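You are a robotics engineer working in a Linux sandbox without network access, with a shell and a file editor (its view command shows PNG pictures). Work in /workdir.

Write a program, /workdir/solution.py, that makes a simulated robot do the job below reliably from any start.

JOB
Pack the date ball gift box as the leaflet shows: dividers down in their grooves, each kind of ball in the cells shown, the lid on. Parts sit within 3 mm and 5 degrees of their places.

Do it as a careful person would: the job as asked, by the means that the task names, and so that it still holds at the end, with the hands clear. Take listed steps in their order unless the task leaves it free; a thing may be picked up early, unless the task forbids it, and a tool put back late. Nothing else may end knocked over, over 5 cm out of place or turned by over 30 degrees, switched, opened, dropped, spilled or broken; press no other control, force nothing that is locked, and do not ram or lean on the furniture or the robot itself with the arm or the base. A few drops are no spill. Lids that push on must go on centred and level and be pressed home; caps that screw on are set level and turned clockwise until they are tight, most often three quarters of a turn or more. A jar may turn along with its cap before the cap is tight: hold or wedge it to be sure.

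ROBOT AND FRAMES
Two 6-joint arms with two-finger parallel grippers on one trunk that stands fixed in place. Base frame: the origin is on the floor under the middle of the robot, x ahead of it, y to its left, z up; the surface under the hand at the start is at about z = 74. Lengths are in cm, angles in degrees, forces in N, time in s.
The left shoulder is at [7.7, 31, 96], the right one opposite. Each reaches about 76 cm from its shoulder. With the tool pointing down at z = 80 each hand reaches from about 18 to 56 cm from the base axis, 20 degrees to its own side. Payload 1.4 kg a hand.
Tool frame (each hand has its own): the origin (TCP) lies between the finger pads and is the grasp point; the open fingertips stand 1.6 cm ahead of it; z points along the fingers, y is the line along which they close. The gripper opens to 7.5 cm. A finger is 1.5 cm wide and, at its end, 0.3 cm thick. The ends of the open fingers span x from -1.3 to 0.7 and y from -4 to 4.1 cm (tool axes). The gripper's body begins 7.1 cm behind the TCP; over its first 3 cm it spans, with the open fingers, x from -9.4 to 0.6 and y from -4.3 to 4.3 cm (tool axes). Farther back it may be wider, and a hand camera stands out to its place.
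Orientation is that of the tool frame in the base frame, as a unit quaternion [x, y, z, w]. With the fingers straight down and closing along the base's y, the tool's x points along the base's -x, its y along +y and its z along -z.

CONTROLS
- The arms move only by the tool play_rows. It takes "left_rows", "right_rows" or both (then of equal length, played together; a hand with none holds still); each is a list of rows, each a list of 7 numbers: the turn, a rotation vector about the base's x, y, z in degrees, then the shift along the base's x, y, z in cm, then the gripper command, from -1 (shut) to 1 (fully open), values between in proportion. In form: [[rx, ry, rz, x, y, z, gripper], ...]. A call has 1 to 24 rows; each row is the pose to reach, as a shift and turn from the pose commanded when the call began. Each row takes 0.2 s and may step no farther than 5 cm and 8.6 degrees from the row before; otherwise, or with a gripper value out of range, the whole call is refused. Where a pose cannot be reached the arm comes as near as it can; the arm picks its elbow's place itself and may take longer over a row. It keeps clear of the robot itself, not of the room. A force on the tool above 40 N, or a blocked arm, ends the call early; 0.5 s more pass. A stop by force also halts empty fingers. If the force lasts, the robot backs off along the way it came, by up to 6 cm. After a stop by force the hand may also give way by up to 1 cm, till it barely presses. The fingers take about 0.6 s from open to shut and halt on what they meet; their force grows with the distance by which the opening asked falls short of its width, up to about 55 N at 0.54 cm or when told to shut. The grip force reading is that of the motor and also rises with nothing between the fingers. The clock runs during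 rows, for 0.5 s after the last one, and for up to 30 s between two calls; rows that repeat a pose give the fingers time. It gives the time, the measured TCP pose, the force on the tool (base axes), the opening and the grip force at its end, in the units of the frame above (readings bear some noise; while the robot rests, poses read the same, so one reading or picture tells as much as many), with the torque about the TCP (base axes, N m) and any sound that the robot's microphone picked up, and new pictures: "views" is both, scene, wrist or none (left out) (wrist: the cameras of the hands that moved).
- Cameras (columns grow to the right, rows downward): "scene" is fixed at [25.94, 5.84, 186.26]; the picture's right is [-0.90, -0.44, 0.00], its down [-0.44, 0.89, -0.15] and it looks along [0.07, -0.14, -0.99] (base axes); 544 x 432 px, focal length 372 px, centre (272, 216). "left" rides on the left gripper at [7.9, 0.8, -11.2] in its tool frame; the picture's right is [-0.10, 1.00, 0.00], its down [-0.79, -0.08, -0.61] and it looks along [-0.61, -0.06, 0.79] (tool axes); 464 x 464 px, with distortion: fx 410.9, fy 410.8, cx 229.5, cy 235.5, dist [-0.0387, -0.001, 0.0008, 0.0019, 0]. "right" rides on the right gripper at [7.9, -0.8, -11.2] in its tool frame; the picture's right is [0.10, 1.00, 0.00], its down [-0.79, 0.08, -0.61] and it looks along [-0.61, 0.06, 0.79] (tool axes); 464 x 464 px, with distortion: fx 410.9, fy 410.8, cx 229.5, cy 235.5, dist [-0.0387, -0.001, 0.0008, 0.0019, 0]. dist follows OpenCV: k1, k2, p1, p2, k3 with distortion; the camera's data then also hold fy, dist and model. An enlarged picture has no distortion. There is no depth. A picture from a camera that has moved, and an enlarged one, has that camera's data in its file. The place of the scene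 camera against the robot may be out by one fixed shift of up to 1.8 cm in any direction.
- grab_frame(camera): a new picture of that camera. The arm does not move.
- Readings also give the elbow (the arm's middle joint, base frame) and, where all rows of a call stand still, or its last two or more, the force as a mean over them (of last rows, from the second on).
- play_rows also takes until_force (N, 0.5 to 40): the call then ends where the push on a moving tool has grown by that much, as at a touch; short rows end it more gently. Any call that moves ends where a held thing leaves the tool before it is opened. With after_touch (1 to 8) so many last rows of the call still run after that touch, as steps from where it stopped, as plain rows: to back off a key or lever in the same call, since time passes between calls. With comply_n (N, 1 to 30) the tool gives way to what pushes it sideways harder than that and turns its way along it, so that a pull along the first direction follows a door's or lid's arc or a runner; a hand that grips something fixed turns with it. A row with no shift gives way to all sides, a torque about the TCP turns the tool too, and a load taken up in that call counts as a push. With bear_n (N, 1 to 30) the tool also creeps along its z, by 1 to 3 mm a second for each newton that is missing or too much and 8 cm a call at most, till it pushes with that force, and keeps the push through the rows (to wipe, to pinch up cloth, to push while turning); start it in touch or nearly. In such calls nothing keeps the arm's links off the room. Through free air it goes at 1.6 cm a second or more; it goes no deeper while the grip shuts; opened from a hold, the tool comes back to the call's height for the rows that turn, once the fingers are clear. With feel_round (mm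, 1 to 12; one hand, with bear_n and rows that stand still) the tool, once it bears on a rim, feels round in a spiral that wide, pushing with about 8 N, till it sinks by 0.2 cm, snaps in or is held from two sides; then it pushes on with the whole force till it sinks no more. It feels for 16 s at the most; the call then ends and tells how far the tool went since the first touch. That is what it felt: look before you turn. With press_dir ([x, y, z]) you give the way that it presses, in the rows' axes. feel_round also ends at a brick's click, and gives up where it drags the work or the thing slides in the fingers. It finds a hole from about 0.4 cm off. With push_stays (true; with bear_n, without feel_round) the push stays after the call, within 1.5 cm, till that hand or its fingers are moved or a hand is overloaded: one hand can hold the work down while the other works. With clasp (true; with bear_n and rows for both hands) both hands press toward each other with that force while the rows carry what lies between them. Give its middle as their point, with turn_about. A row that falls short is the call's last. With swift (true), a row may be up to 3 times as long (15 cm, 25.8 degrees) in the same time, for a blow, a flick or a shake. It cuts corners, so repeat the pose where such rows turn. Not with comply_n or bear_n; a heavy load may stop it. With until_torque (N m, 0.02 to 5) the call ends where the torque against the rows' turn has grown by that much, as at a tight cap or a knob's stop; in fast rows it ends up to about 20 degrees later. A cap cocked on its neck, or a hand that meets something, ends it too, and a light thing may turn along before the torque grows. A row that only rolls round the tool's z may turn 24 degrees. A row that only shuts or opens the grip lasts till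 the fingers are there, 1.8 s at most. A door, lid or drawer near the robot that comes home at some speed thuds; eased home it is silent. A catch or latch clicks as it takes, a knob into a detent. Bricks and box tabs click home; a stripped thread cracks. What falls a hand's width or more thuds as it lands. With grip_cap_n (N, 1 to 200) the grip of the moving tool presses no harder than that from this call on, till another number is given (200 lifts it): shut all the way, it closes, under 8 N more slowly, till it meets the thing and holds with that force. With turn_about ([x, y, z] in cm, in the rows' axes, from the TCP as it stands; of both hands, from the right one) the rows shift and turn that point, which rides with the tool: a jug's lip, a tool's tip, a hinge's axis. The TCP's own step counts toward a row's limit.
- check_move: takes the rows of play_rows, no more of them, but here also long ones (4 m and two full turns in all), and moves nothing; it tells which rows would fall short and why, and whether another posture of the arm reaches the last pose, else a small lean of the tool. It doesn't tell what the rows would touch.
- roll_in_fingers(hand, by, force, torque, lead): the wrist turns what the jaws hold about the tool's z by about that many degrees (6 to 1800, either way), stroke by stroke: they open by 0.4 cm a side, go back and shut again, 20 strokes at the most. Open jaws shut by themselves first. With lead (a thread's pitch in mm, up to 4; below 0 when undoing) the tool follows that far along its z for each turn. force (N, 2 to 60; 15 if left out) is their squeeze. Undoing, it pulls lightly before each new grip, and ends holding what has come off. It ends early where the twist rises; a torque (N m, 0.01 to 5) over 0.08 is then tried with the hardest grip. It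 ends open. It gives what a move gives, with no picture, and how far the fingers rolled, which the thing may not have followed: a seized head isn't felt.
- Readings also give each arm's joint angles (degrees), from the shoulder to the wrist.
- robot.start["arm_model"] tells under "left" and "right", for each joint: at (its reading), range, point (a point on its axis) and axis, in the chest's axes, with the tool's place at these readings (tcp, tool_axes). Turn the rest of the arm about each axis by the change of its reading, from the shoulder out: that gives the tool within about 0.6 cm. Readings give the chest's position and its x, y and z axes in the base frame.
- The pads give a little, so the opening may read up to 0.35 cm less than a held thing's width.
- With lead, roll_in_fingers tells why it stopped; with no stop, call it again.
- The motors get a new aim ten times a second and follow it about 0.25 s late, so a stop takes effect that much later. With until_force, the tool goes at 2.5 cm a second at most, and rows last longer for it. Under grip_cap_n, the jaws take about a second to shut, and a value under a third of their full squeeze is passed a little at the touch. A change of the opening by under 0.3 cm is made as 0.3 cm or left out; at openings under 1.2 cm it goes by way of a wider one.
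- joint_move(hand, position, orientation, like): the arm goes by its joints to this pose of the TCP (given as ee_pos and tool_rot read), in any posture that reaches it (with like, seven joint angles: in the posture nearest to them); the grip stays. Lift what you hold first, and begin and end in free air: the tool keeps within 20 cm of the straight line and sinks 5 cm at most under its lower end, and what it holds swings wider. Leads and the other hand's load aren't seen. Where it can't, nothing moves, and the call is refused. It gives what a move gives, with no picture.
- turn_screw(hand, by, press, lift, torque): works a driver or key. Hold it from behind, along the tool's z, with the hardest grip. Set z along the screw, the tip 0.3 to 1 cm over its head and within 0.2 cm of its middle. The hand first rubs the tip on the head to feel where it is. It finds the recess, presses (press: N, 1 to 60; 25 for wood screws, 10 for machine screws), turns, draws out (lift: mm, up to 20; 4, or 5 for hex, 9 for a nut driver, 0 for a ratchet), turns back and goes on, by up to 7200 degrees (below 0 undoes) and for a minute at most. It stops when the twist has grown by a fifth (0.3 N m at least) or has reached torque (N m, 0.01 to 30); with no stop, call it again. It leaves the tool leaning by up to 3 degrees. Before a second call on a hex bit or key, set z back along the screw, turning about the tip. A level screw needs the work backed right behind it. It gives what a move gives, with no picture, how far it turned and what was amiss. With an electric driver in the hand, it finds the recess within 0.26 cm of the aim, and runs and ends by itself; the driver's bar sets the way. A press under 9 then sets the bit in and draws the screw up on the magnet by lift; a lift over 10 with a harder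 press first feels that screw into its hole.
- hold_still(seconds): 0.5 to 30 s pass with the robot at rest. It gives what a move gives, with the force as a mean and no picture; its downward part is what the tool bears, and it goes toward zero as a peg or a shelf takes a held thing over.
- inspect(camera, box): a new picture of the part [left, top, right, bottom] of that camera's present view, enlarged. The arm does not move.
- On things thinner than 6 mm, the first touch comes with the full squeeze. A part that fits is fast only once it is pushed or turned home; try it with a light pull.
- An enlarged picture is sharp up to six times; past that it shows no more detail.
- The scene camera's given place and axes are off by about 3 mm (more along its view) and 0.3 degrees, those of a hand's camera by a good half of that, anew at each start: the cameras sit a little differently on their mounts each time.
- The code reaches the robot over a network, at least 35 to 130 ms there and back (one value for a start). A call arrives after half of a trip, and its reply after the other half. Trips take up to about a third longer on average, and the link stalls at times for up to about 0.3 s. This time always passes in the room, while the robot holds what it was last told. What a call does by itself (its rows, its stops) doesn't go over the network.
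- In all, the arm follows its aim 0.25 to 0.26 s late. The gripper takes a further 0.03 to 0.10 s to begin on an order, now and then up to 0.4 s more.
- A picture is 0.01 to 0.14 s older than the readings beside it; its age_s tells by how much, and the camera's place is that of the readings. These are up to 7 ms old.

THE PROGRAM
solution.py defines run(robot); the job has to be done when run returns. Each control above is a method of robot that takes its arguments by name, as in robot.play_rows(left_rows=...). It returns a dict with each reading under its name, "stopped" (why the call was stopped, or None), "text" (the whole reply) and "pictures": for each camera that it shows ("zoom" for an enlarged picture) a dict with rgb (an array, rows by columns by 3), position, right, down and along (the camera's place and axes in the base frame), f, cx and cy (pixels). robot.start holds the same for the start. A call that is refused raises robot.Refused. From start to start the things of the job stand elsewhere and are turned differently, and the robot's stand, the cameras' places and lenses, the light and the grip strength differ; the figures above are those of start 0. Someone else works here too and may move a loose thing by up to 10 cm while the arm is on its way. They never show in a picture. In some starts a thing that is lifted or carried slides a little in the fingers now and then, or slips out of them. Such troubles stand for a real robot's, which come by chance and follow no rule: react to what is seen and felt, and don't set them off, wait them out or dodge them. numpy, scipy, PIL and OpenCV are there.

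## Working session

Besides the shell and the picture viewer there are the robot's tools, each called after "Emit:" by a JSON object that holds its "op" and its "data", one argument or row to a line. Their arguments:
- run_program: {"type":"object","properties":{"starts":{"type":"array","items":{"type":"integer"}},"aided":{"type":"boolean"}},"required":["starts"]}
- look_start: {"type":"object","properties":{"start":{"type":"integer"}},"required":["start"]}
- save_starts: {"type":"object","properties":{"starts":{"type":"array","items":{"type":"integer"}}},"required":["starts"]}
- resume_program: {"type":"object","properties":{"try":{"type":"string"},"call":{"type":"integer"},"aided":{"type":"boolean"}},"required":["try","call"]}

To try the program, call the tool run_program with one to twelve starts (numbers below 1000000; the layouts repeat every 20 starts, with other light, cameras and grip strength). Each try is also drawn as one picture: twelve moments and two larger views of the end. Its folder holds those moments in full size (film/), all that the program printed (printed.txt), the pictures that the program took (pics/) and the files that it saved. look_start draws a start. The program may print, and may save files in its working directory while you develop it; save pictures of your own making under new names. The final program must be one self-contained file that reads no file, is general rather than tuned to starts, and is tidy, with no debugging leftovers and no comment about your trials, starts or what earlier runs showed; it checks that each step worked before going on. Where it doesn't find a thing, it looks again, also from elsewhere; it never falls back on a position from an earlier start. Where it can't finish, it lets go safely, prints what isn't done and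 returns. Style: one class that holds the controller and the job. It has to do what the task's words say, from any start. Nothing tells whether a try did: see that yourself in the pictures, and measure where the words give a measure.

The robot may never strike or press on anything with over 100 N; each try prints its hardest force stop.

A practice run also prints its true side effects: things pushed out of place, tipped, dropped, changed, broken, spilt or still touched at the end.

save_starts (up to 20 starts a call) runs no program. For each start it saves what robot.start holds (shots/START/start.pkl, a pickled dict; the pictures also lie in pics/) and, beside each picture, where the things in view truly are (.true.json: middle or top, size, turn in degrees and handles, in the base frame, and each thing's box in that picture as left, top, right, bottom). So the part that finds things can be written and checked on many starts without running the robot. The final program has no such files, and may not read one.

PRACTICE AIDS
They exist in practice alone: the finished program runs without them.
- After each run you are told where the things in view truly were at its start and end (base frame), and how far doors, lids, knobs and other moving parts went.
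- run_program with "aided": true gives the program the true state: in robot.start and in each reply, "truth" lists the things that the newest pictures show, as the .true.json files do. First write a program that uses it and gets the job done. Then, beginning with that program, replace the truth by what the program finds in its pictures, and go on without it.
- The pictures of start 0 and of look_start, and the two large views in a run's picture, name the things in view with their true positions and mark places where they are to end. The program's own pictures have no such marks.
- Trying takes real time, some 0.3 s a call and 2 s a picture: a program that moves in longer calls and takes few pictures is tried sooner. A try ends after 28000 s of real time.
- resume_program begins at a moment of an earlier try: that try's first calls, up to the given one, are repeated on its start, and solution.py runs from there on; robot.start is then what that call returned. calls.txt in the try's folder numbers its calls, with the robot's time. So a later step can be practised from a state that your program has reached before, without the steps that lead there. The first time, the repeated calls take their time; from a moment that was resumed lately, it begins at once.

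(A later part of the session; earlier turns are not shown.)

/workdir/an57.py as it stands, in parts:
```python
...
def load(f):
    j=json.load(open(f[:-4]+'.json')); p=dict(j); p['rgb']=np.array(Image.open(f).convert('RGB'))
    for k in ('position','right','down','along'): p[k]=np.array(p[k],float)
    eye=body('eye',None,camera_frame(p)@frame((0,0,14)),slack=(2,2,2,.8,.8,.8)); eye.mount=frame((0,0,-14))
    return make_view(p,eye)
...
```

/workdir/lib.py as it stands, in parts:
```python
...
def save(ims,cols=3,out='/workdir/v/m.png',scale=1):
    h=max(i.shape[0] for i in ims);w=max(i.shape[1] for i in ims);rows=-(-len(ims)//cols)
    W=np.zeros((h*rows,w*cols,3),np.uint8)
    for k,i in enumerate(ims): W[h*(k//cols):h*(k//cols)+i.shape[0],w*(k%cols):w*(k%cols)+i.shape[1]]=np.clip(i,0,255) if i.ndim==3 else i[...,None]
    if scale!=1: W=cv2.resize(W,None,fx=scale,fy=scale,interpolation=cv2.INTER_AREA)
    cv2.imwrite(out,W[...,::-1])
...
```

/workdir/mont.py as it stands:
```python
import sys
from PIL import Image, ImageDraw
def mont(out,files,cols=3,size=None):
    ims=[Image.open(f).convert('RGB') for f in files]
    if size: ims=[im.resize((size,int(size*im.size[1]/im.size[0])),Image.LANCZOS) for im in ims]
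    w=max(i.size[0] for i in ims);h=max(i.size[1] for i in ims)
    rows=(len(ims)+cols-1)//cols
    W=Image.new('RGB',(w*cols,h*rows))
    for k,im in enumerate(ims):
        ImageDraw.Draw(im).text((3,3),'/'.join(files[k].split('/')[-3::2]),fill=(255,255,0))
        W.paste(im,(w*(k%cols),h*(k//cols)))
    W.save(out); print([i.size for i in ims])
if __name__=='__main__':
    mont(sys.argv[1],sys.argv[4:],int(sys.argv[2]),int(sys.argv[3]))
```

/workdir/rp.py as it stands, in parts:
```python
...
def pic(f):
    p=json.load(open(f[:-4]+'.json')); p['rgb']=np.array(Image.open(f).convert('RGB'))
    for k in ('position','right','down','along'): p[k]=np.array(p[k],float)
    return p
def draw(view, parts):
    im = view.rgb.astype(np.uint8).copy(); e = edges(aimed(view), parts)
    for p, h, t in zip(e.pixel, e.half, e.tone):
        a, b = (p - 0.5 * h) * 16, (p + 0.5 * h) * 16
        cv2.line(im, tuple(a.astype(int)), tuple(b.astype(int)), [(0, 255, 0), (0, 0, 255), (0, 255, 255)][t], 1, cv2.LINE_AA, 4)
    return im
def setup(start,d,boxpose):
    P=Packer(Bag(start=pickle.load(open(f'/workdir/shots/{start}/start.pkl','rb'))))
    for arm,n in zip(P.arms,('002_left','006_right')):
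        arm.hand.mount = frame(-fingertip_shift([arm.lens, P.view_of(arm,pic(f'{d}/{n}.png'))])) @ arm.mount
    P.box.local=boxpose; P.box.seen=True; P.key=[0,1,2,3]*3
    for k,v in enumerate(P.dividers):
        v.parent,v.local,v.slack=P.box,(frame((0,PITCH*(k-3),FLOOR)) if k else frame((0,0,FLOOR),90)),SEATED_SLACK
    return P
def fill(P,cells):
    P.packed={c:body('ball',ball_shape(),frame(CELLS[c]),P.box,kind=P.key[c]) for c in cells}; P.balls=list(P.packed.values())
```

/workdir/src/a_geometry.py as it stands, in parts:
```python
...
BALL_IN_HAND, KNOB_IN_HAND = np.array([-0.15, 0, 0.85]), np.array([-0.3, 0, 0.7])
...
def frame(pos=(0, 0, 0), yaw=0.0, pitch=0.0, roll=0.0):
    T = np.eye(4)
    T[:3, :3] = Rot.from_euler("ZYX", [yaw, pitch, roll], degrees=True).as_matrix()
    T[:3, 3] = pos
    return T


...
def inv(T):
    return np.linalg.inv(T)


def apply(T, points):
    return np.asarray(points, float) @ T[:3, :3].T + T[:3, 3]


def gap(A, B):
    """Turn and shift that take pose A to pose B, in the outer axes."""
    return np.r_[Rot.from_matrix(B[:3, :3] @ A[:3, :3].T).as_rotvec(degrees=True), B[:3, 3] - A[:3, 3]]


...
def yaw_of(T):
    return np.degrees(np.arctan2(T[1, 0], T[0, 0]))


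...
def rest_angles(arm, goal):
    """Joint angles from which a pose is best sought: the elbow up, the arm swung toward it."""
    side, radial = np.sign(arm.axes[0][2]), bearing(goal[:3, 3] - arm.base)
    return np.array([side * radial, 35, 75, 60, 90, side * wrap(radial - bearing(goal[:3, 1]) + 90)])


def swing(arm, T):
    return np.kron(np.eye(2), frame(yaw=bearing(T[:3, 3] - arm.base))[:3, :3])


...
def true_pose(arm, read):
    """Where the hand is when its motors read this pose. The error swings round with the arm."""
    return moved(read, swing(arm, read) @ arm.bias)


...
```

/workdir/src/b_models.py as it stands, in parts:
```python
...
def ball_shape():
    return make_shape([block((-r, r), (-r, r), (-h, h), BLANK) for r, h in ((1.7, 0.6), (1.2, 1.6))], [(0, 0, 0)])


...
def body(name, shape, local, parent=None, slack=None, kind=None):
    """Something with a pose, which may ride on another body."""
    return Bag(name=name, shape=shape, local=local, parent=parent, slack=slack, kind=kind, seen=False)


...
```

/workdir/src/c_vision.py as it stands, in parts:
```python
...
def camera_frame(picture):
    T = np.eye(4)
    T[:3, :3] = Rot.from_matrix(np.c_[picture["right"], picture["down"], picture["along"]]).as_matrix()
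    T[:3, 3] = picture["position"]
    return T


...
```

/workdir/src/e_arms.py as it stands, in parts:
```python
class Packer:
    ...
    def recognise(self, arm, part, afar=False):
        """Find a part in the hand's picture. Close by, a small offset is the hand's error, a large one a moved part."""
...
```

View /workdir/v/m.png

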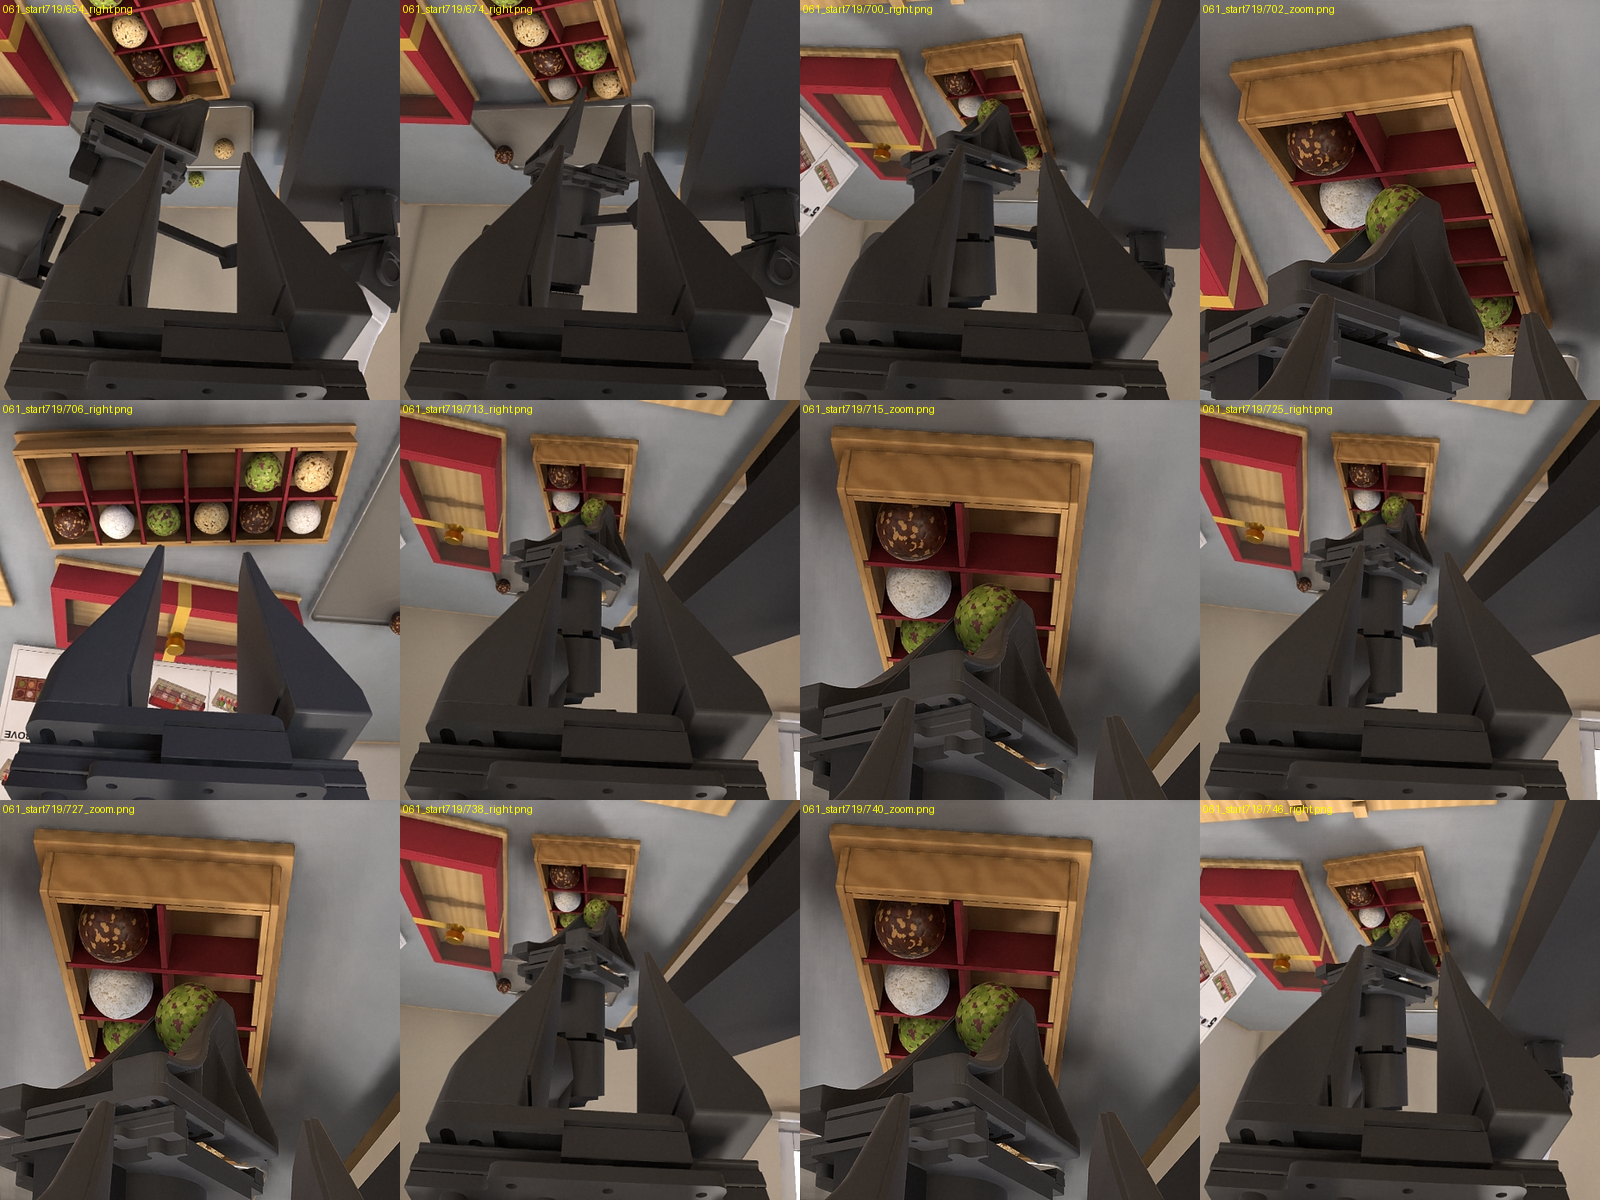

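View /workdir/v/m2.png

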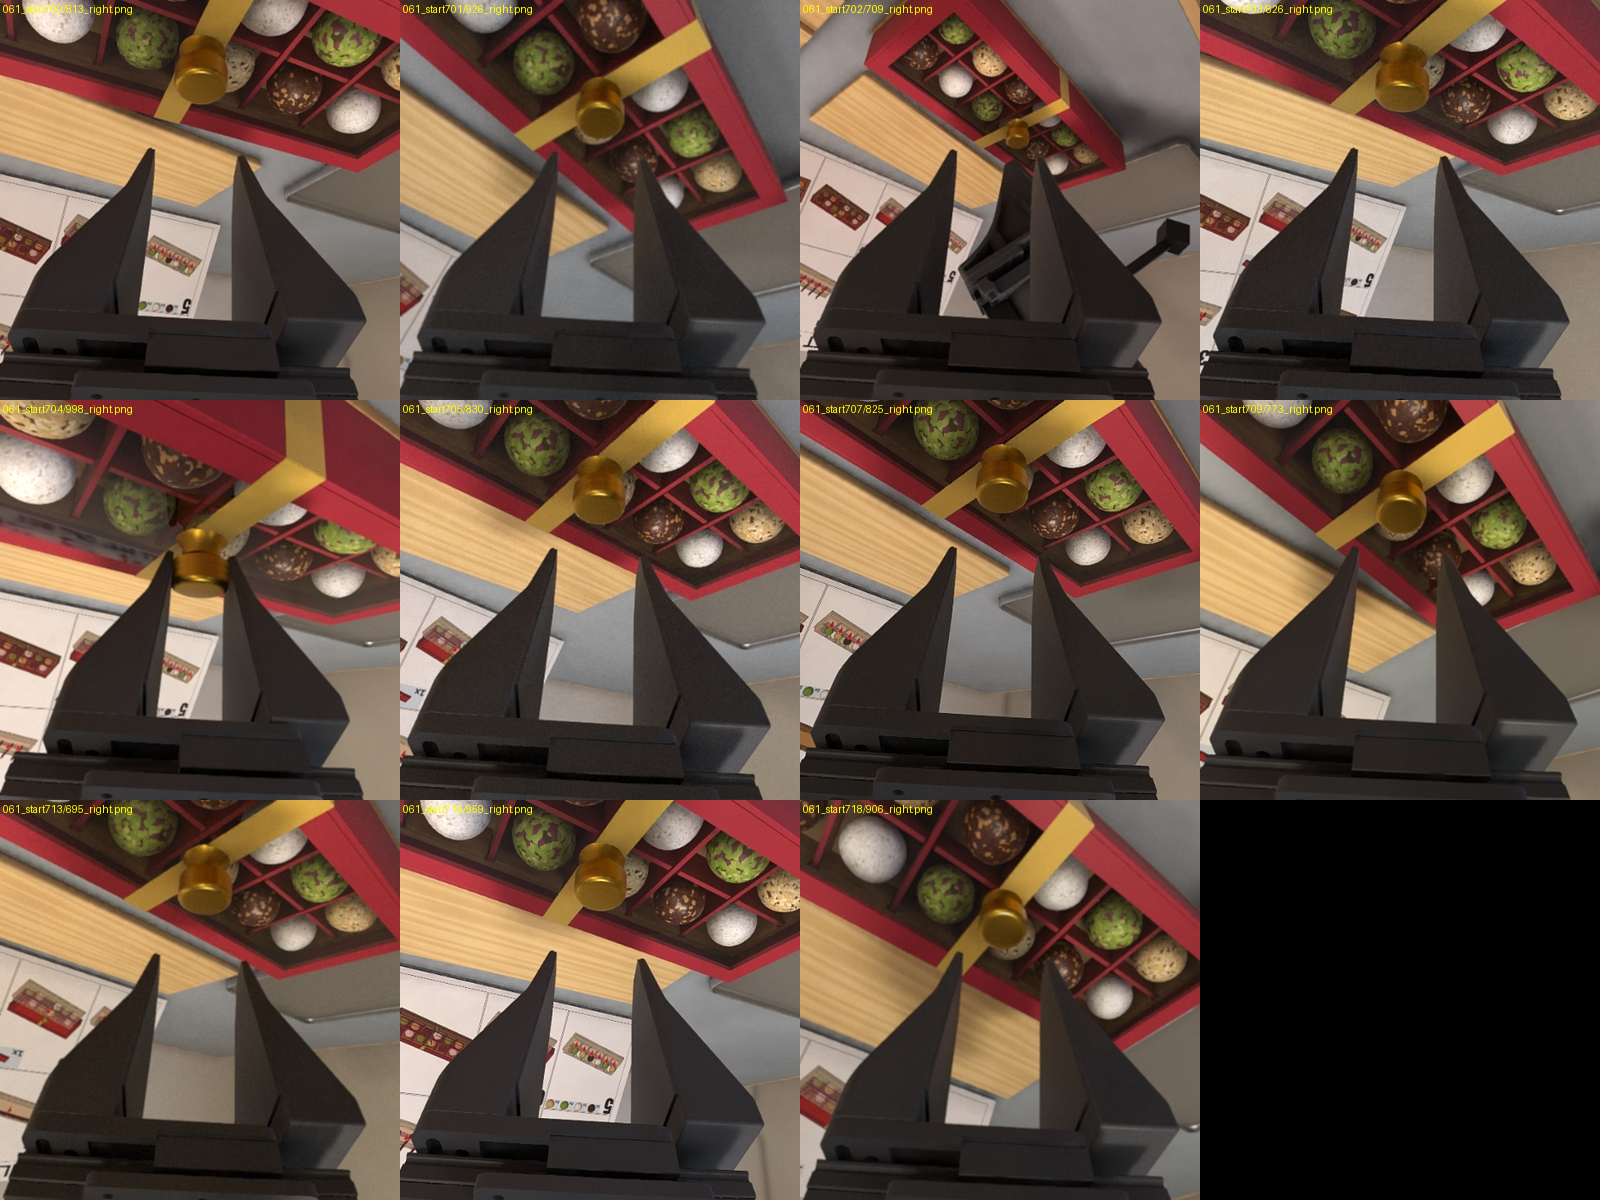

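```bash
cd /workdir; fs=""; for s in 700 701 702 703 704 705 707 709 713 716 718; do c=left; [ $s = 702 ] && c=right; f=$(ls -v runs/061_start$s/pics/*_$c.png | tail -1); fs="$fs $f"; done; python3 mont.py v/m2.png 4 400 $fs; ls runs/061_start719; sed -n '635,642p' runs/061_start719/calls.txt | cut -c1-300; cat runs/061_start719/pics/701_left.json
```

```text
[(400, 400), (400, 400), (400, 400), (400, 400), (400, 400), (400, 400), (400, 400), (400, 400), (400, 400), (400, 400), (400, 400)]
calls.txt
film
film.png
pics
printed.txt
solution.py
635 1037.3 s grab_frame
636 1039.5 s play_rows
637 1039.6 s grab_frame
638 1041.9 s play_rows
639 1044.0 s play_rows
640 1047.7 s play_rows
641 1053.2 s play_rows
642 1054.3 s play_rows
{"position": [24.09, 2.8, 91.08], "right": [0.8534, 0.5207, 0.0223], "down": [0.3288, -0.5711, 0.7522], "along": [0.4044, -0.6347, -0.6585], "f": 410.9, "cx": 229.5, "cy": 235.5, "fy": 410.8, "dist": [-0.0387, -0.001, 0.0008, 0.0019, 0], "model": "radial", "age_s": 0.093}
```

View /workdir/v/m2.png

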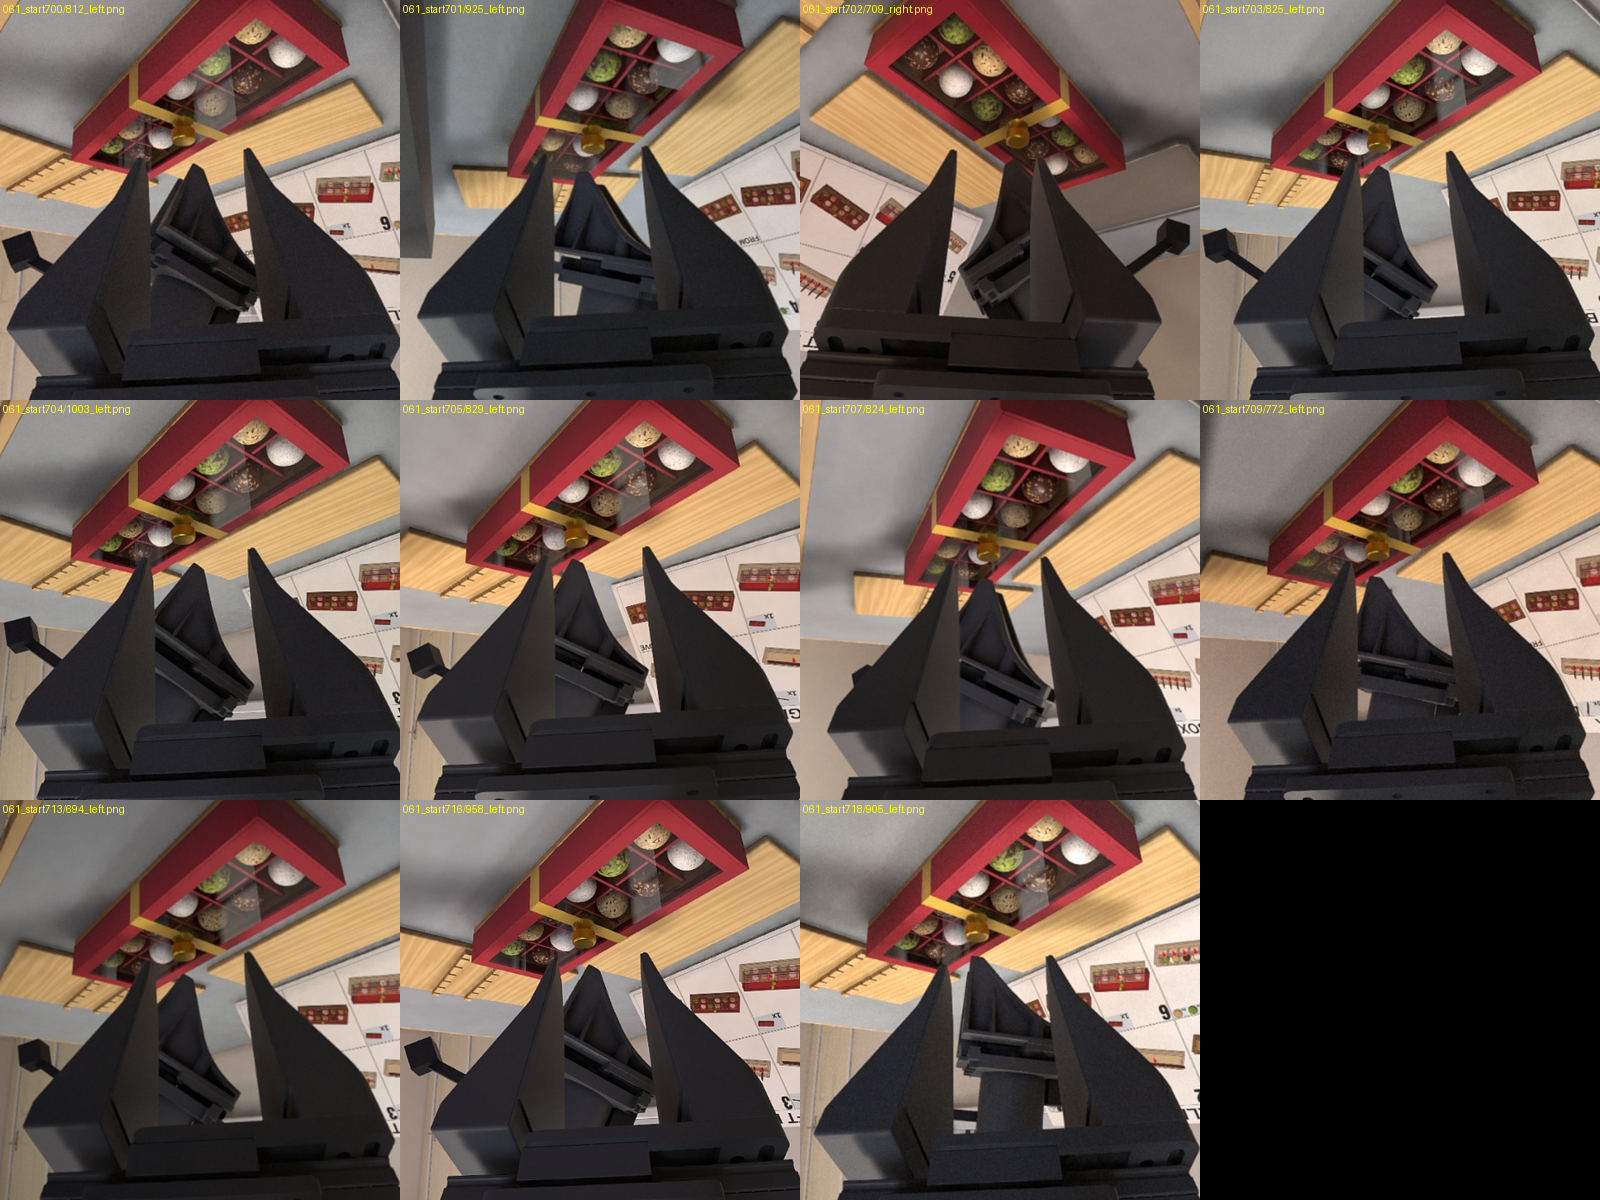

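```bash
cd /workdir; cat build.py; python3 build.py quiet
```

```text
"""python3 build.py [final] [resume=path] [script=code]"""
import sys,glob
src=''.join(open(f).read() for f in sorted(glob.glob('/workdir/src/*.py')))
o=dict(a.split('=',1) if '=' in a else (a,True) for a in sys.argv[1:])
if 'final' not in o:
    src+=f"\nRESUME={o.get('resume')!r}\nSCRIPT={o.get('script')!r}\nCHECKS=['set_divider','place_ball','close_lid','relay','review']\n"+open('/workdir/devtail.py').read()
    if 'quiet' in o: src+="\nVERBOSE=False\n"
open('/workdir/solution.py','w').write(src)
compile(src,'solution.py','exec'); print(len(src.split('\n')),'lines')
1790 lines
```

Emit:
{"op": "run_program", "data": {
  "starts": [719],
  "aided": true
}}

```text
start 719: the program ran to its end; ended at 1502 s after 901 calls; force stops 0; side effects: none; picture: runs/063_start719/film.png
truly, at the start (base frame, cm): wooden gift box middle [31.5, 6.9, 75.5], turned -83.0 degrees; long divider middle [35.4, -16.5, 76.3], turned 0.0 degrees; short divider middle [35.4, -19.6, 76.3], turned 0.0 degrees; short divider middle [35.3, -22.7, 76.3], turned 0.0 degrees; short divider middle [35.3, -25.8, 76.3], turned 0.0 degrees; short divider middle [35.3, -28.9, 76.3], turned 0.0 degrees; short divider middle [35.3, -32.0, 76.3], turned 0.0 degrees; coconut ball middle [38.2, 41.3, 76.0], turned 96.0 degrees; plain date ball middle [47.0, 37.4, 76.0], turned 170.0 degrees; sesame ball middle [25.6, 41.6, 76.0], turned -72.0 degrees; pistachio ball middle [32.2, 49.9, 75.6], turned 68.0 degrees; coconut ball middle [43.3, 44.7, 76.0], turned -95.0 degrees; plain date ball middle [37.9, 49.7, 75.6], turned 98.0 degrees; sesame ball middle [25.6, 35.4, 76.0], turned 110.0 degrees;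 pistachio ball middle [32.3, 35.7, 76.0], turned -67.0 degrees; coconut ball middle [38.9, 32.4, 76.0], turned 106.0 degrees
truly, at the end (base frame, cm): wooden gift box middle [31.0, 6.2, 75.5], turned -83.0 degrees; long divider middle [30.9, 6.2, 75.9], turned 97.0 degrees; short divider middle [32.1, -2.9, 75.9], turned 7.0 degrees; short divider middle [31.5, 1.7, 75.9], turned 8.0 degrees; short divider middle [30.9, 6.3, 75.9], turned 7.0 degrees; short divider middle [30.4, 10.8, 75.9], turned 8.0 degrees; short divider middle [29.7, 15.4, 75.9], turned 8.0 degrees; coconut ball middle [34.1, -0.4, 76.4], turned 23.0 degrees; plain date ball middle [28.9, 3.7, 76.4], turned 119.0 degrees; sesame ball middle [27.2, 17.6, 76.4], turned -140.0 degrees; pistachio ball middle [30.1, -5.6, 76.4], turned -43.0 degrees; coconut ball middle [28.5, 8.2, 76.4], turned 120.0 degrees; plain date ball middle [34.8, -5.0, 76.4], turned -5.0 degrees; sesame ball middle [29.6, -0.9, 76.4], turned 0.0 degrees; pistachio ball middle [27.8, 12.7, 76.4], turned -124.0 degrees; coconut ball middle [31.7, 17.9, 76.4], turned 69.0 degrees
cpu 110 calls 901
```

```bash
cd /workdir; ls -v runs/061_start719/pics | grep -v json | awk -F_ '$1>=480 && $1<=660' | sed 's/.png//' | tr '\n' ' '; cat > an66.py <<'E'
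from rp import *
d='runs/061_start719/pics'; B=frame((30.9,5.95,74),8); P=setup(719,d,B)
L,R=P.left,P.right
class Fake:
    q=[]
    def grab_frame(s,camera):
        n=s.q.pop(0); p=pic(f'{d}/{n}_{camera}.png'); a=L if camera=='left' else R
        a.q=rest_angles(a,camera_frame(p)@inv(a.mount)); return {'pictures':{camera:p}}
    def inspect(s,camera,box):
        n=s.q.pop(0); return {'pictures':{'zoom':pic(f'{d}/{n}_zoom.png')}}
P.robot=F=Fake()
_fit=fit; ims=[]
def fit(views,parts,reaches,*a,**k):
    b=[v.eye.local for v in views]; _fit(views,parts,reaches,*a,**k)
    print('    fit',reaches,*[f'{v.eye.name[0]}={v.share:.2f}/{v.found}{gap(x,v.eye.local)}' for x,v in zip(b,views)])
    if len(views)==2: ims.append(np.hstack([cv2.resize(draw(v,parts),(400,400)) for v in views]))
def site(a,s): a.site,a.bias=s,a.biases.get(s,a.bias)
def pose(a,n):
    p=pic(f'{d}/{n}_{a.name}.png'); a.read=camera_frame(p)@inv(a.mount); a.hand.local=true_pose(a,a.read)
def st(tag,r): print(tag,r,'box',gap(B,P.box.local),'L',L.bias,'R',R.bias)
def rec(n,nl=None):
    if nl: pose(L,nl)
    else: L.hand.local=frame((0,200,200))
    F.q=[n]; st(f'rec {n}',P.recognise(R,P.box))
def watch(n,part,coarse,w):
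    L.hand.width=w; pose(L,n); F.q=[n,n+1]; st(f'watch {n}',P.watch(L,part,coarse))
site(L,'box'); site(R,'watch'); R.hand.width=7.5
L.bias=L.biases['box']=np.array([-0.25,4.65,0.14,-0.1,0.22,-0.1])
fill(P,[0,1,2,3,4,5,7,6]); tips=body('fingertips',ball_shape(),frame((0,0,1.6)),L.hand)
L.hand.width=4.2
rec(674,675); watch(675,tips,True,4.2); watch(680,tips,False,4.2); watch(687,P.packed[6],True,3.6)
ball=body('ball',ball_shape(),frame(BALL_IN_HAND),L.hand,kind=3); P.balls.append(ball); L.hand.width=3.1
ims.clear()
for a,b,c in ((None,700,701),(706,713,714),(719,725,726),(732,738,739)):
    if a: site(R,'box'); rec(a); R.biases.pop('watch',None); site(R,'watch')
    rec(b,c); watch(c,ball,True,3.1)
watch(742,ball,False,3.1); rec(746,747); watch(747,ball,True,3.1); watch(751,ball,False,3.1); watch(755,ball,False,3.1)
Image.fromarray(np.vstack([np.hstack(ims[k:k+2]) for k in range(0,8,2)])).save('v/m.png')
E
python3 an66.py
```

```text
481_left 482_right 483_zoom 491_right 492_zoom 497_right 498_zoom 503_left 504_right 505_zoom 518_right 519_zoom 524_right 525_zoom 530_left 532_left 534_left 539_right 540_left 541_zoom 549_left 550_zoom 556_left 557_zoom 560_left 561_zoom 566_left 567_zoom 569_left 571_left 573_left 576_left 583_right 584_left 585_zoom 589_left 590_zoom 593_left 594_zoom 598_left 599_zoom 601_left 603_left 605_left 611_right 612_left 613_zoom 617_left 618_zoom 623_left 624_zoom 628_right 629_left 630_zoom 635_left 636_zoom 641_left 642_zoom 645_left 647_left 649_left 654_right 655_left 656_zoom rec 674 True box [ 0.    0.    0.01  0.01 -0.01  0.  ] L [-0.25  4.65  0.14 -0.1   0.22 -0.1 ] R [-0.19 -0.37  1.92 -0.6  -0.12 -0.21]
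watch 675 True box [ 0.    0.    0.03  0.02 -0.01 -0.  ] L [-0.29  4.27 -0.07 -0.16  0.18 -0.09] R [-0.26 -0.26  1.89 -0.58 -0.11 -0.15]
watch 680 True box [ 0.    0.    0.02  0.02 -0.04 -0.  ] L [-0.26  4.38  0.21 -0.19  0.28 -0.15] R [-0.28 -0.25  1.84 -0.59 -0.1  -0.15]
watch 687 True box [ 0.    0.    0.03  0.02 -0.02  0.  ] L [-0.1   4.18  0.05 -0.15  0.22 -0.18] R [-0.3  -0.25  1.85 -0.58 -0.09 -0.15]
rec 700 True box [ 0.    0.    0.04  0.02 -0.02  0.  ] L [-0.1   4.18  0.05 -0.15  0.22 -0.18] R [ 0.64 -1.49  1.19  0.03 -0.16  0.29]
watch 701 True box [-0.    0.   -0.05 -0.14 -0.26  0.  ] L [ 1.26  4.73  0.27 -0.7   1.58 -0.21] R [ 0.8  -1.5   1.17 -0.2  -0.38  0.21]
rec 706 True box [-0.    0.   -0.05 -0.14 -0.26  0.  ] L [ 1.26  4.73  0.27 -0.7   1.58 -0.21] R [ 0.33  0.65  1.34 -0.93  0.   -0.19]
rec 713 True box [-0.    0.   -0.06 -0.14 -0.26  0.  ] L [ 1.26  4.73  0.27 -0.7   1.58 -0.21] R [ 0.99 -1.23  0.8  -0.04 -0.5   0.34]
watch 714 True box [-0.    0.   -0.01 -0.13 -0.26  0.  ] L [ 1.2   4.83  0.3  -0.68  1.59 -0.18] R [ 1.03 -1.42  0.79 -0.11 -0.48  0.28]
rec 719 True box [-0.    0.   -0.01 -0.13 -0.26  0.  ] L [ 1.2   4.83  0.3  -0.68  1.59 -0.18] R [ 0.56  0.64  1.42 -0.93  0.03 -0.18]
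rec 725 True box [-0.    0.   -0.01 -0.13 -0.26  0.  ] L [ 1.2   4.83  0.3  -0.68  1.59 -0.18] R [ 0.91 -1.11  0.78  0.03 -0.48  0.36]
watch 726 True box [-0.    0.    0.05 -0.11 -0.26  0.  ] L [ 1.19  4.81  0.39 -0.67  1.61 -0.22] R [ 1.   -1.47  0.82 -0.07 -0.49  0.29]
rec 732 True box [-0.    0.    0.05 -0.11 -0.26  0.  ] L [ 1.19  4.81  0.39 -0.67  1.61 -0.22] R [ 0.52  0.65  1.44 -0.91  0.01 -0.18]
rec 738 True box [-0.    0.    0.06 -0.1  -0.26  0.  ] L [ 1.19  4.81  0.39 -0.67  1.61 -0.22] R [ 0.88 -1.58  0.88 -0.09 -0.46  0.35]
watch 739 True box [-0.    0.    0.05 -0.1  -0.25  0.  ] L [ 1.36  4.62  0.42 -0.67  1.6  -0.22] R [ 1.02 -1.49  0.83 -0.07 -0.49  0.3 ]
watch 742 True box [-0.    0.    0.07 -0.1  -0.25  0.  ] L [ 1.21  4.47  0.29 -0.66  1.57 -0.18] R [ 0.95 -1.48  0.85 -0.06 -0.46  0.31]
rec 746 False box [-0.    0.    0.07 -0.1  -0.25  0.  ] L [ 1.21  4.47  0.29 -0.66  1.57 -0.18] R [ 0.95 -1.48  0.85 -0.06 -0.46  0.31]
watch 747 True box [-0.    0.    0.08 -0.06 -0.25  0.  ] L [ 1.31  4.51  0.08 -0.63  1.38 -0.24] R [ 0.89 -1.43  1.38 -0.06 -0.35  0.28]
watch 751 True box [-0.    0.    0.08 -0.06 -0.24  0.  ] L [ 1.2   4.34  0.02 -0.6   1.35 -0.17] R [ 0.88 -1.44  1.39 -0.05 -0.33  0.27]
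watch 755 True box [-0.    0.    0.08 -0.06 -0.24  0.  ] L [ 1.16  4.31  0.1  -0.59  1.38 -0.17] R [ 0.88 -1.43  1.37 -0.06 -0.34  0.28]Traceback (most recent call last):
  File "/workdir/an66.py", line 38, in <module>
    Image.fromarray(np.vstack([np.hstack(ims[k:k+2]) for k in range(0,8,2)])).save('v/m.png')
                               ~~~~~~~~~^^^^^^^^^^^^
    return _nx.concatenate(arrs, 1, dtype=dtype, casting=casting)
           ~~~~~~~~~~~~~~~^^^^^^^^^^^^^^^^^^^^^^^^^^^^^^^^^^^^^^^
ValueError: need at least one array to concatenate
```

View /workdir/v/m.png

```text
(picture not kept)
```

```bash
cd /workdir; cat > an66.py <<'E'
import rp
from rp import *
d='runs/061_start719/pics'; B=frame((30.9,5.95,74),8)
class Fake:
    q=[]
    def grab_frame(s,camera):
        n=s.q.pop(0) if len(s.q)>1 else s.q[0]; p=pic(f'{d}/{n}_{camera}.png'); a=L if camera=='left' else R
        a.q=rest_angles(a,camera_frame(p)@inv(a.mount)); return {'pictures':{camera:p}}
    def inspect(s,camera,box):
        n=s.q.pop(0); return {'pictures':{'zoom':pic(f'{d}/{n}_zoom.png')}}
_fit=rp.fit; ims=[]; LOG=[]
def fit2(views,parts,reaches,*a,**k):
    b=[v.eye.local for v in views]; _fit(views,parts,reaches,*a,**k)
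    if len(views)==2: LOG.append(' '.join(f'{v.eye.name[0]}={v.share:.2f}{gap(x,v.eye.local)[3:]}' for x,v in zip(b,views)))
rp.fit=fit2
def site(a,s): a.site,a.bias=s,a.biases.get(s,a.bias)
def pose(a,n):
    p=pic(f'{d}/{n}_{a.name}.png'); a.read=camera_frame(p)@inv(a.mount); a.hand.local=true_pose(a,a.read)
def rec(n,nl=None):
    if nl: pose(L,nl)
    else: L.hand.local=frame((0,200,200))
    F.q=[n]; return P.recognise(R,P.box)
def watch(n,part,coarse,w):
    L.hand.width=w; pose(L,n); F.q=[n,n+1]; r=P.watch(L,part,coarse)
    if n>700: print('   watch',n,r,LOG[-1],'hand in box',apply(inv(P.box.local),L.hand.local[:3,3]))
for off in eval(sys.argv[1]):
    print('offset',off)
    P=setup(719,d,frame((*off,0))@B); L,R=P.left,P.right; P.robot=F=Fake()
    site(L,'box'); site(R,'watch'); R.hand.width=7.5
    L.bias=np.array([-0.25,4.4,0.14,-0.17,0.22,-0.1]); pose(L,675); L.bias=L.biases['box']=L.bias+swing(L,L.read).T@np.r_[0,0,0,off,0]
    fill(P,[0,1,2,3,4,5,7,6]); tips=body('fingertips',ball_shape(),frame((0,0,1.6)),L.hand)
    L.hand.width=4.2
    rec(674,675); watch(675,tips,True,4.2); watch(680,tips,False,4.2); watch(687,P.packed[6],True,3.6)
    ball=body('ball',ball_shape(),frame(BALL_IN_HAND),L.hand,kind=3); P.balls.append(ball); L.hand.width=3.1
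    for a,b,c in ((None,700,701),(706,713,714),(719,725,726),(732,738,739)):
        if a: site(R,'box'); rec(a); R.biases.pop('watch',None); site(R,'watch')
        rec(b,c); watch(c,ball,True,3.1)
    watch(742,ball,False,3.1); rec(746,747); watch(747,ball,True,3.1); watch(751,ball,False,3.1); watch(755,ball,False,3.1)
E
for o in "[(0.6,1.0)]" "[(1.5,1.0)]" "[(0,2)]" "[(0,-1.5)]" "[(-1.2,0)]"; do python3 an66.py "$o" > "/tmp/o_$o.txt" & done; wait; cat /tmp/o_*.txt; python3 - <<'E'
import pickle,glob,sys
sys.path.insert(0,'/workdir')
from rp import *
import __main__
for f in sorted(glob.glob('runs/063_start719/state*.pkl'))[::3]:
    s,_=pickle.load(open(f,'rb')); print(f[-7:-4], s['box'].local[:3,3], round(yaw_of(s['box'].local),1), s['left'].biases.get('box'))
E
```

```text
offset (-1.2, 0)
   watch 701 True l=0.90[ 0.75  0.8  -0.03] r=0.79[-0.17 -0.17 -0.07] hand in box [-1.69 -9.69  7.37]
   watch 714 True l=0.88[ 0.02 -0.    0.02] r=0.81[-0.08  0.04 -0.01] hand in box [-1.81 -9.43  7.17]
   watch 726 True l=0.82[ 0.03 -0.   -0.04] r=0.80[-0.07  0.   -0.03] hand in box [-1.78 -9.63  7.18]
   watch 739 True l=0.83[-0.02 -0.01 -0.  ] r=0.80[ 0.03 -0.01 -0.04] hand in box [-1.98 -9.58  7.26]
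   watch 742 True l=0.78[-0.02 -0.02  0.05] r=0.80[0.01 0.03 0.01] hand in box [-2.29 -9.05  5.69]
   watch 747 True l=0.82[-0.14 -0.14 -0.07] r=0.76[-0.02  0.12 -0.04] hand in box [-2.67 -8.83  7.25]
   watch 751 True l=0.83[-0.   -0.02  0.08] r=0.75[ 0.01  0.01 -0.01] hand in box [-2.26 -8.4   5.62]
   watch 755 True l=0.81[0.02 0.   0.  ] r=0.74[-0.01 -0.01  0.01] hand in box [-2.23 -8.4   5.62]
offset (0, -1.5)
   watch 701 True l=0.49[-0.   -0.28 -0.  ] r=0.79[-0.04  0.04 -0.12] hand in box [ -1.69 -11.8    7.39]
   watch 714 True l=0.87[-0.21  1.76 -0.01] r=0.81[-0.02 -0.37 -0.09] hand in box [-1.81 -9.43  7.17]
   watch 726 True l=0.83[ 0.03  0.01 -0.04] r=0.81[-0.08 -0.02 -0.04] hand in box [-1.78 -9.63  7.18]
   watch 739 True l=0.89[-0.01 -0.01  0.  ] r=0.81[ 0.02 -0.02 -0.05] hand in box [-1.99 -9.58  7.26]
   watch 742 True l=0.85[-0.01 -0.02  0.04] r=0.80[0.   0.02 0.01] hand in box [-2.29 -9.05  5.68]
   watch 747 True l=0.83[-0.15 -0.13 -0.06] r=0.75[-0.02  0.06 -0.04] hand in box [-2.67 -8.82  7.25]
   watch 751 True l=0.83[-0.02 -0.02  0.07] r=0.76[ 0.02  0.02 -0.02] hand in box [-2.26 -8.39  5.61]
   watch 755 True l=0.81[ 0.02  0.01 -0.  ] r=0.75[-0.01 -0.01  0.02] hand in box [-2.24 -8.4   5.61]
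offset (0, 2)
   watch 701 True l=0.88[ 0.18  2.   -0.03] r=0.48[-0.19 -3.62  0.31] hand in box [-1.69 -9.69  7.36]
   watch 714 True l=0.87[ 0.02 -0.    0.02] r=0.82[-0.06  0.02 -0.04] hand in box [-1.81 -9.42  7.16]
   watch 726 True l=0.83[ 0.01 -0.   -0.03] r=0.83[-0.07 -0.03 -0.08] hand in box [-1.78 -9.63  7.18]
   watch 739 True l=0.87[-0.02 -0.   -0.  ] r=0.81[ 0.03 -0.04 -0.07] hand in box [-1.98 -9.57  7.26]
   watch 742 True l=0.82[-0.02 -0.02  0.05] r=0.80[0.01 0.03 0.02] hand in box [-2.29 -9.05  5.68]
   watch 747 True l=0.83[-0.15 -0.13 -0.06] r=0.75[ 0.01  0.1  -0.06] hand in box [-2.66 -8.82  7.26]
   watch 751 True l=0.83[ 0.03 -0.04  0.07] r=0.74[ 0.01  0.03 -0.01] hand in box [-2.26 -8.39  5.62]
   watch 755 True l=0.83[ 0.02  0.01 -0.01] r=0.76[-0.01 -0.01  0.02] hand in box [-2.23 -8.4   5.61]
offset (0.6, 1.0)
   watch 701 True l=0.49[ 0.59  1.11 -0.01] r=0.78[-0.14 -0.23 -0.08] hand in box [ -1.68 -10.13   7.39]
   watch 714 True l=0.88[-0.05  0.36 -0.  ] r=0.79[-0.05 -0.04 -0.03] hand in box [-1.81 -9.43  7.17]
   watch 726 True l=0.91[ 0.01 -0.01 -0.03] r=0.81[-0.09  0.02 -0.01] hand in box [-1.78 -9.64  7.18]
   watch 739 True l=0.86[-0.02 -0.01  0.  ] r=0.82[-0.04  0.   -0.01] hand in box [-1.98 -9.58  7.27]
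   watch 742 True l=0.84[-0.01 -0.01  0.04] r=0.78[-0.    0.02 -0.01] hand in box [-2.29 -9.05  5.68]
   watch 747 True l=0.86[-0.16 -0.12 -0.06] r=0.75[0.03 0.04 0.02] hand in box [-2.67 -8.83  7.26]
   watch 751 True l=0.83[ 0.01 -0.05  0.07] r=0.74[ 0.01  0.03 -0.01] hand in box [-2.26 -8.4   5.62]
   watch 755 True l=0.84[ 0.02  0.   -0.01] r=0.75[-0.01 -0.01  0.01] hand in box [-2.23 -8.41  5.61]
offset (1.5, 1.0)
   watch 701 True l=0.47[ 0.86 -0.25 -0.02] r=0.77[-0.2   0.04 -0.08] hand in box [ -1.7  -12.14   7.37]
   watch 714 True l=0.52[ 0.03 -0.13  0.  ] r=0.80[-0.08  0.04 -0.07] hand in box [ -1.83 -12.03   7.16]
   watch 726 False l=0.45[ 0.15 -0.86  0.  ] r=0.80[-0.09  0.11 -0.12] hand in box [ -1.8  -12.22   7.2 ]
   watch 739 True l=0.52[-0.   -0.01 -0.05] r=0.82[-0.03  0.   -0.02] hand in box [ -2.   -12.17   7.24]
   watch 742 True l=0.49[-0.   -0.13  0.  ] r=0.80[ 0.01  0.04 -0.01] hand in box [ -2.31 -11.79   5.62]
   watch 747 True l=0.53[-0.14 -0.14 -0.03] r=0.74[-0.01  0.1  -0.06] hand in box [ -2.68 -11.57   7.22]
   watch 751 False l=0.42[-0.01 -0.16  0.06] r=0.76[ 0.01  0.03 -0.02] hand in box [ -2.24 -11.08   5.51]
   watch 755 True l=0.46[ 0.02 -0.15  0.06] r=0.77[-0.01  0.03 -0.  ] hand in box [ -2.25 -11.26   5.57]
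018 [32.07  6.92 74.  ] 6.2 [ 0.74  4.41 -1.32 -0.55  2.15 -0.16]
133 [31.91  6.83 74.  ] 6.2 [ 0.74  4.41 -1.32 -0.55  2.15 -0.16]
252 [31.79  6.79 74.  ] 6.5 [ 0.72  4.54 -1.07 -1.03  2.69 -0.35]
386 [31.64  5.34 74.  ] 6.0 [ 0.7   4.13 -1.78  1.08  0.54  0.05]
495 [31.59  5.07 74.  ] 5.9 [ 1.13  4.69 -1.46  0.26  1.39 -0.65]
736 [31.4   5.08 74.  ] 5.9 [ 0.41  4.06 -1.81  0.89  0.43 -0.02]
844 [31.37  4.91 74.  ] 5.9 [ 1.31  4.16 -1.74  0.49  1.13 -0.08]
```

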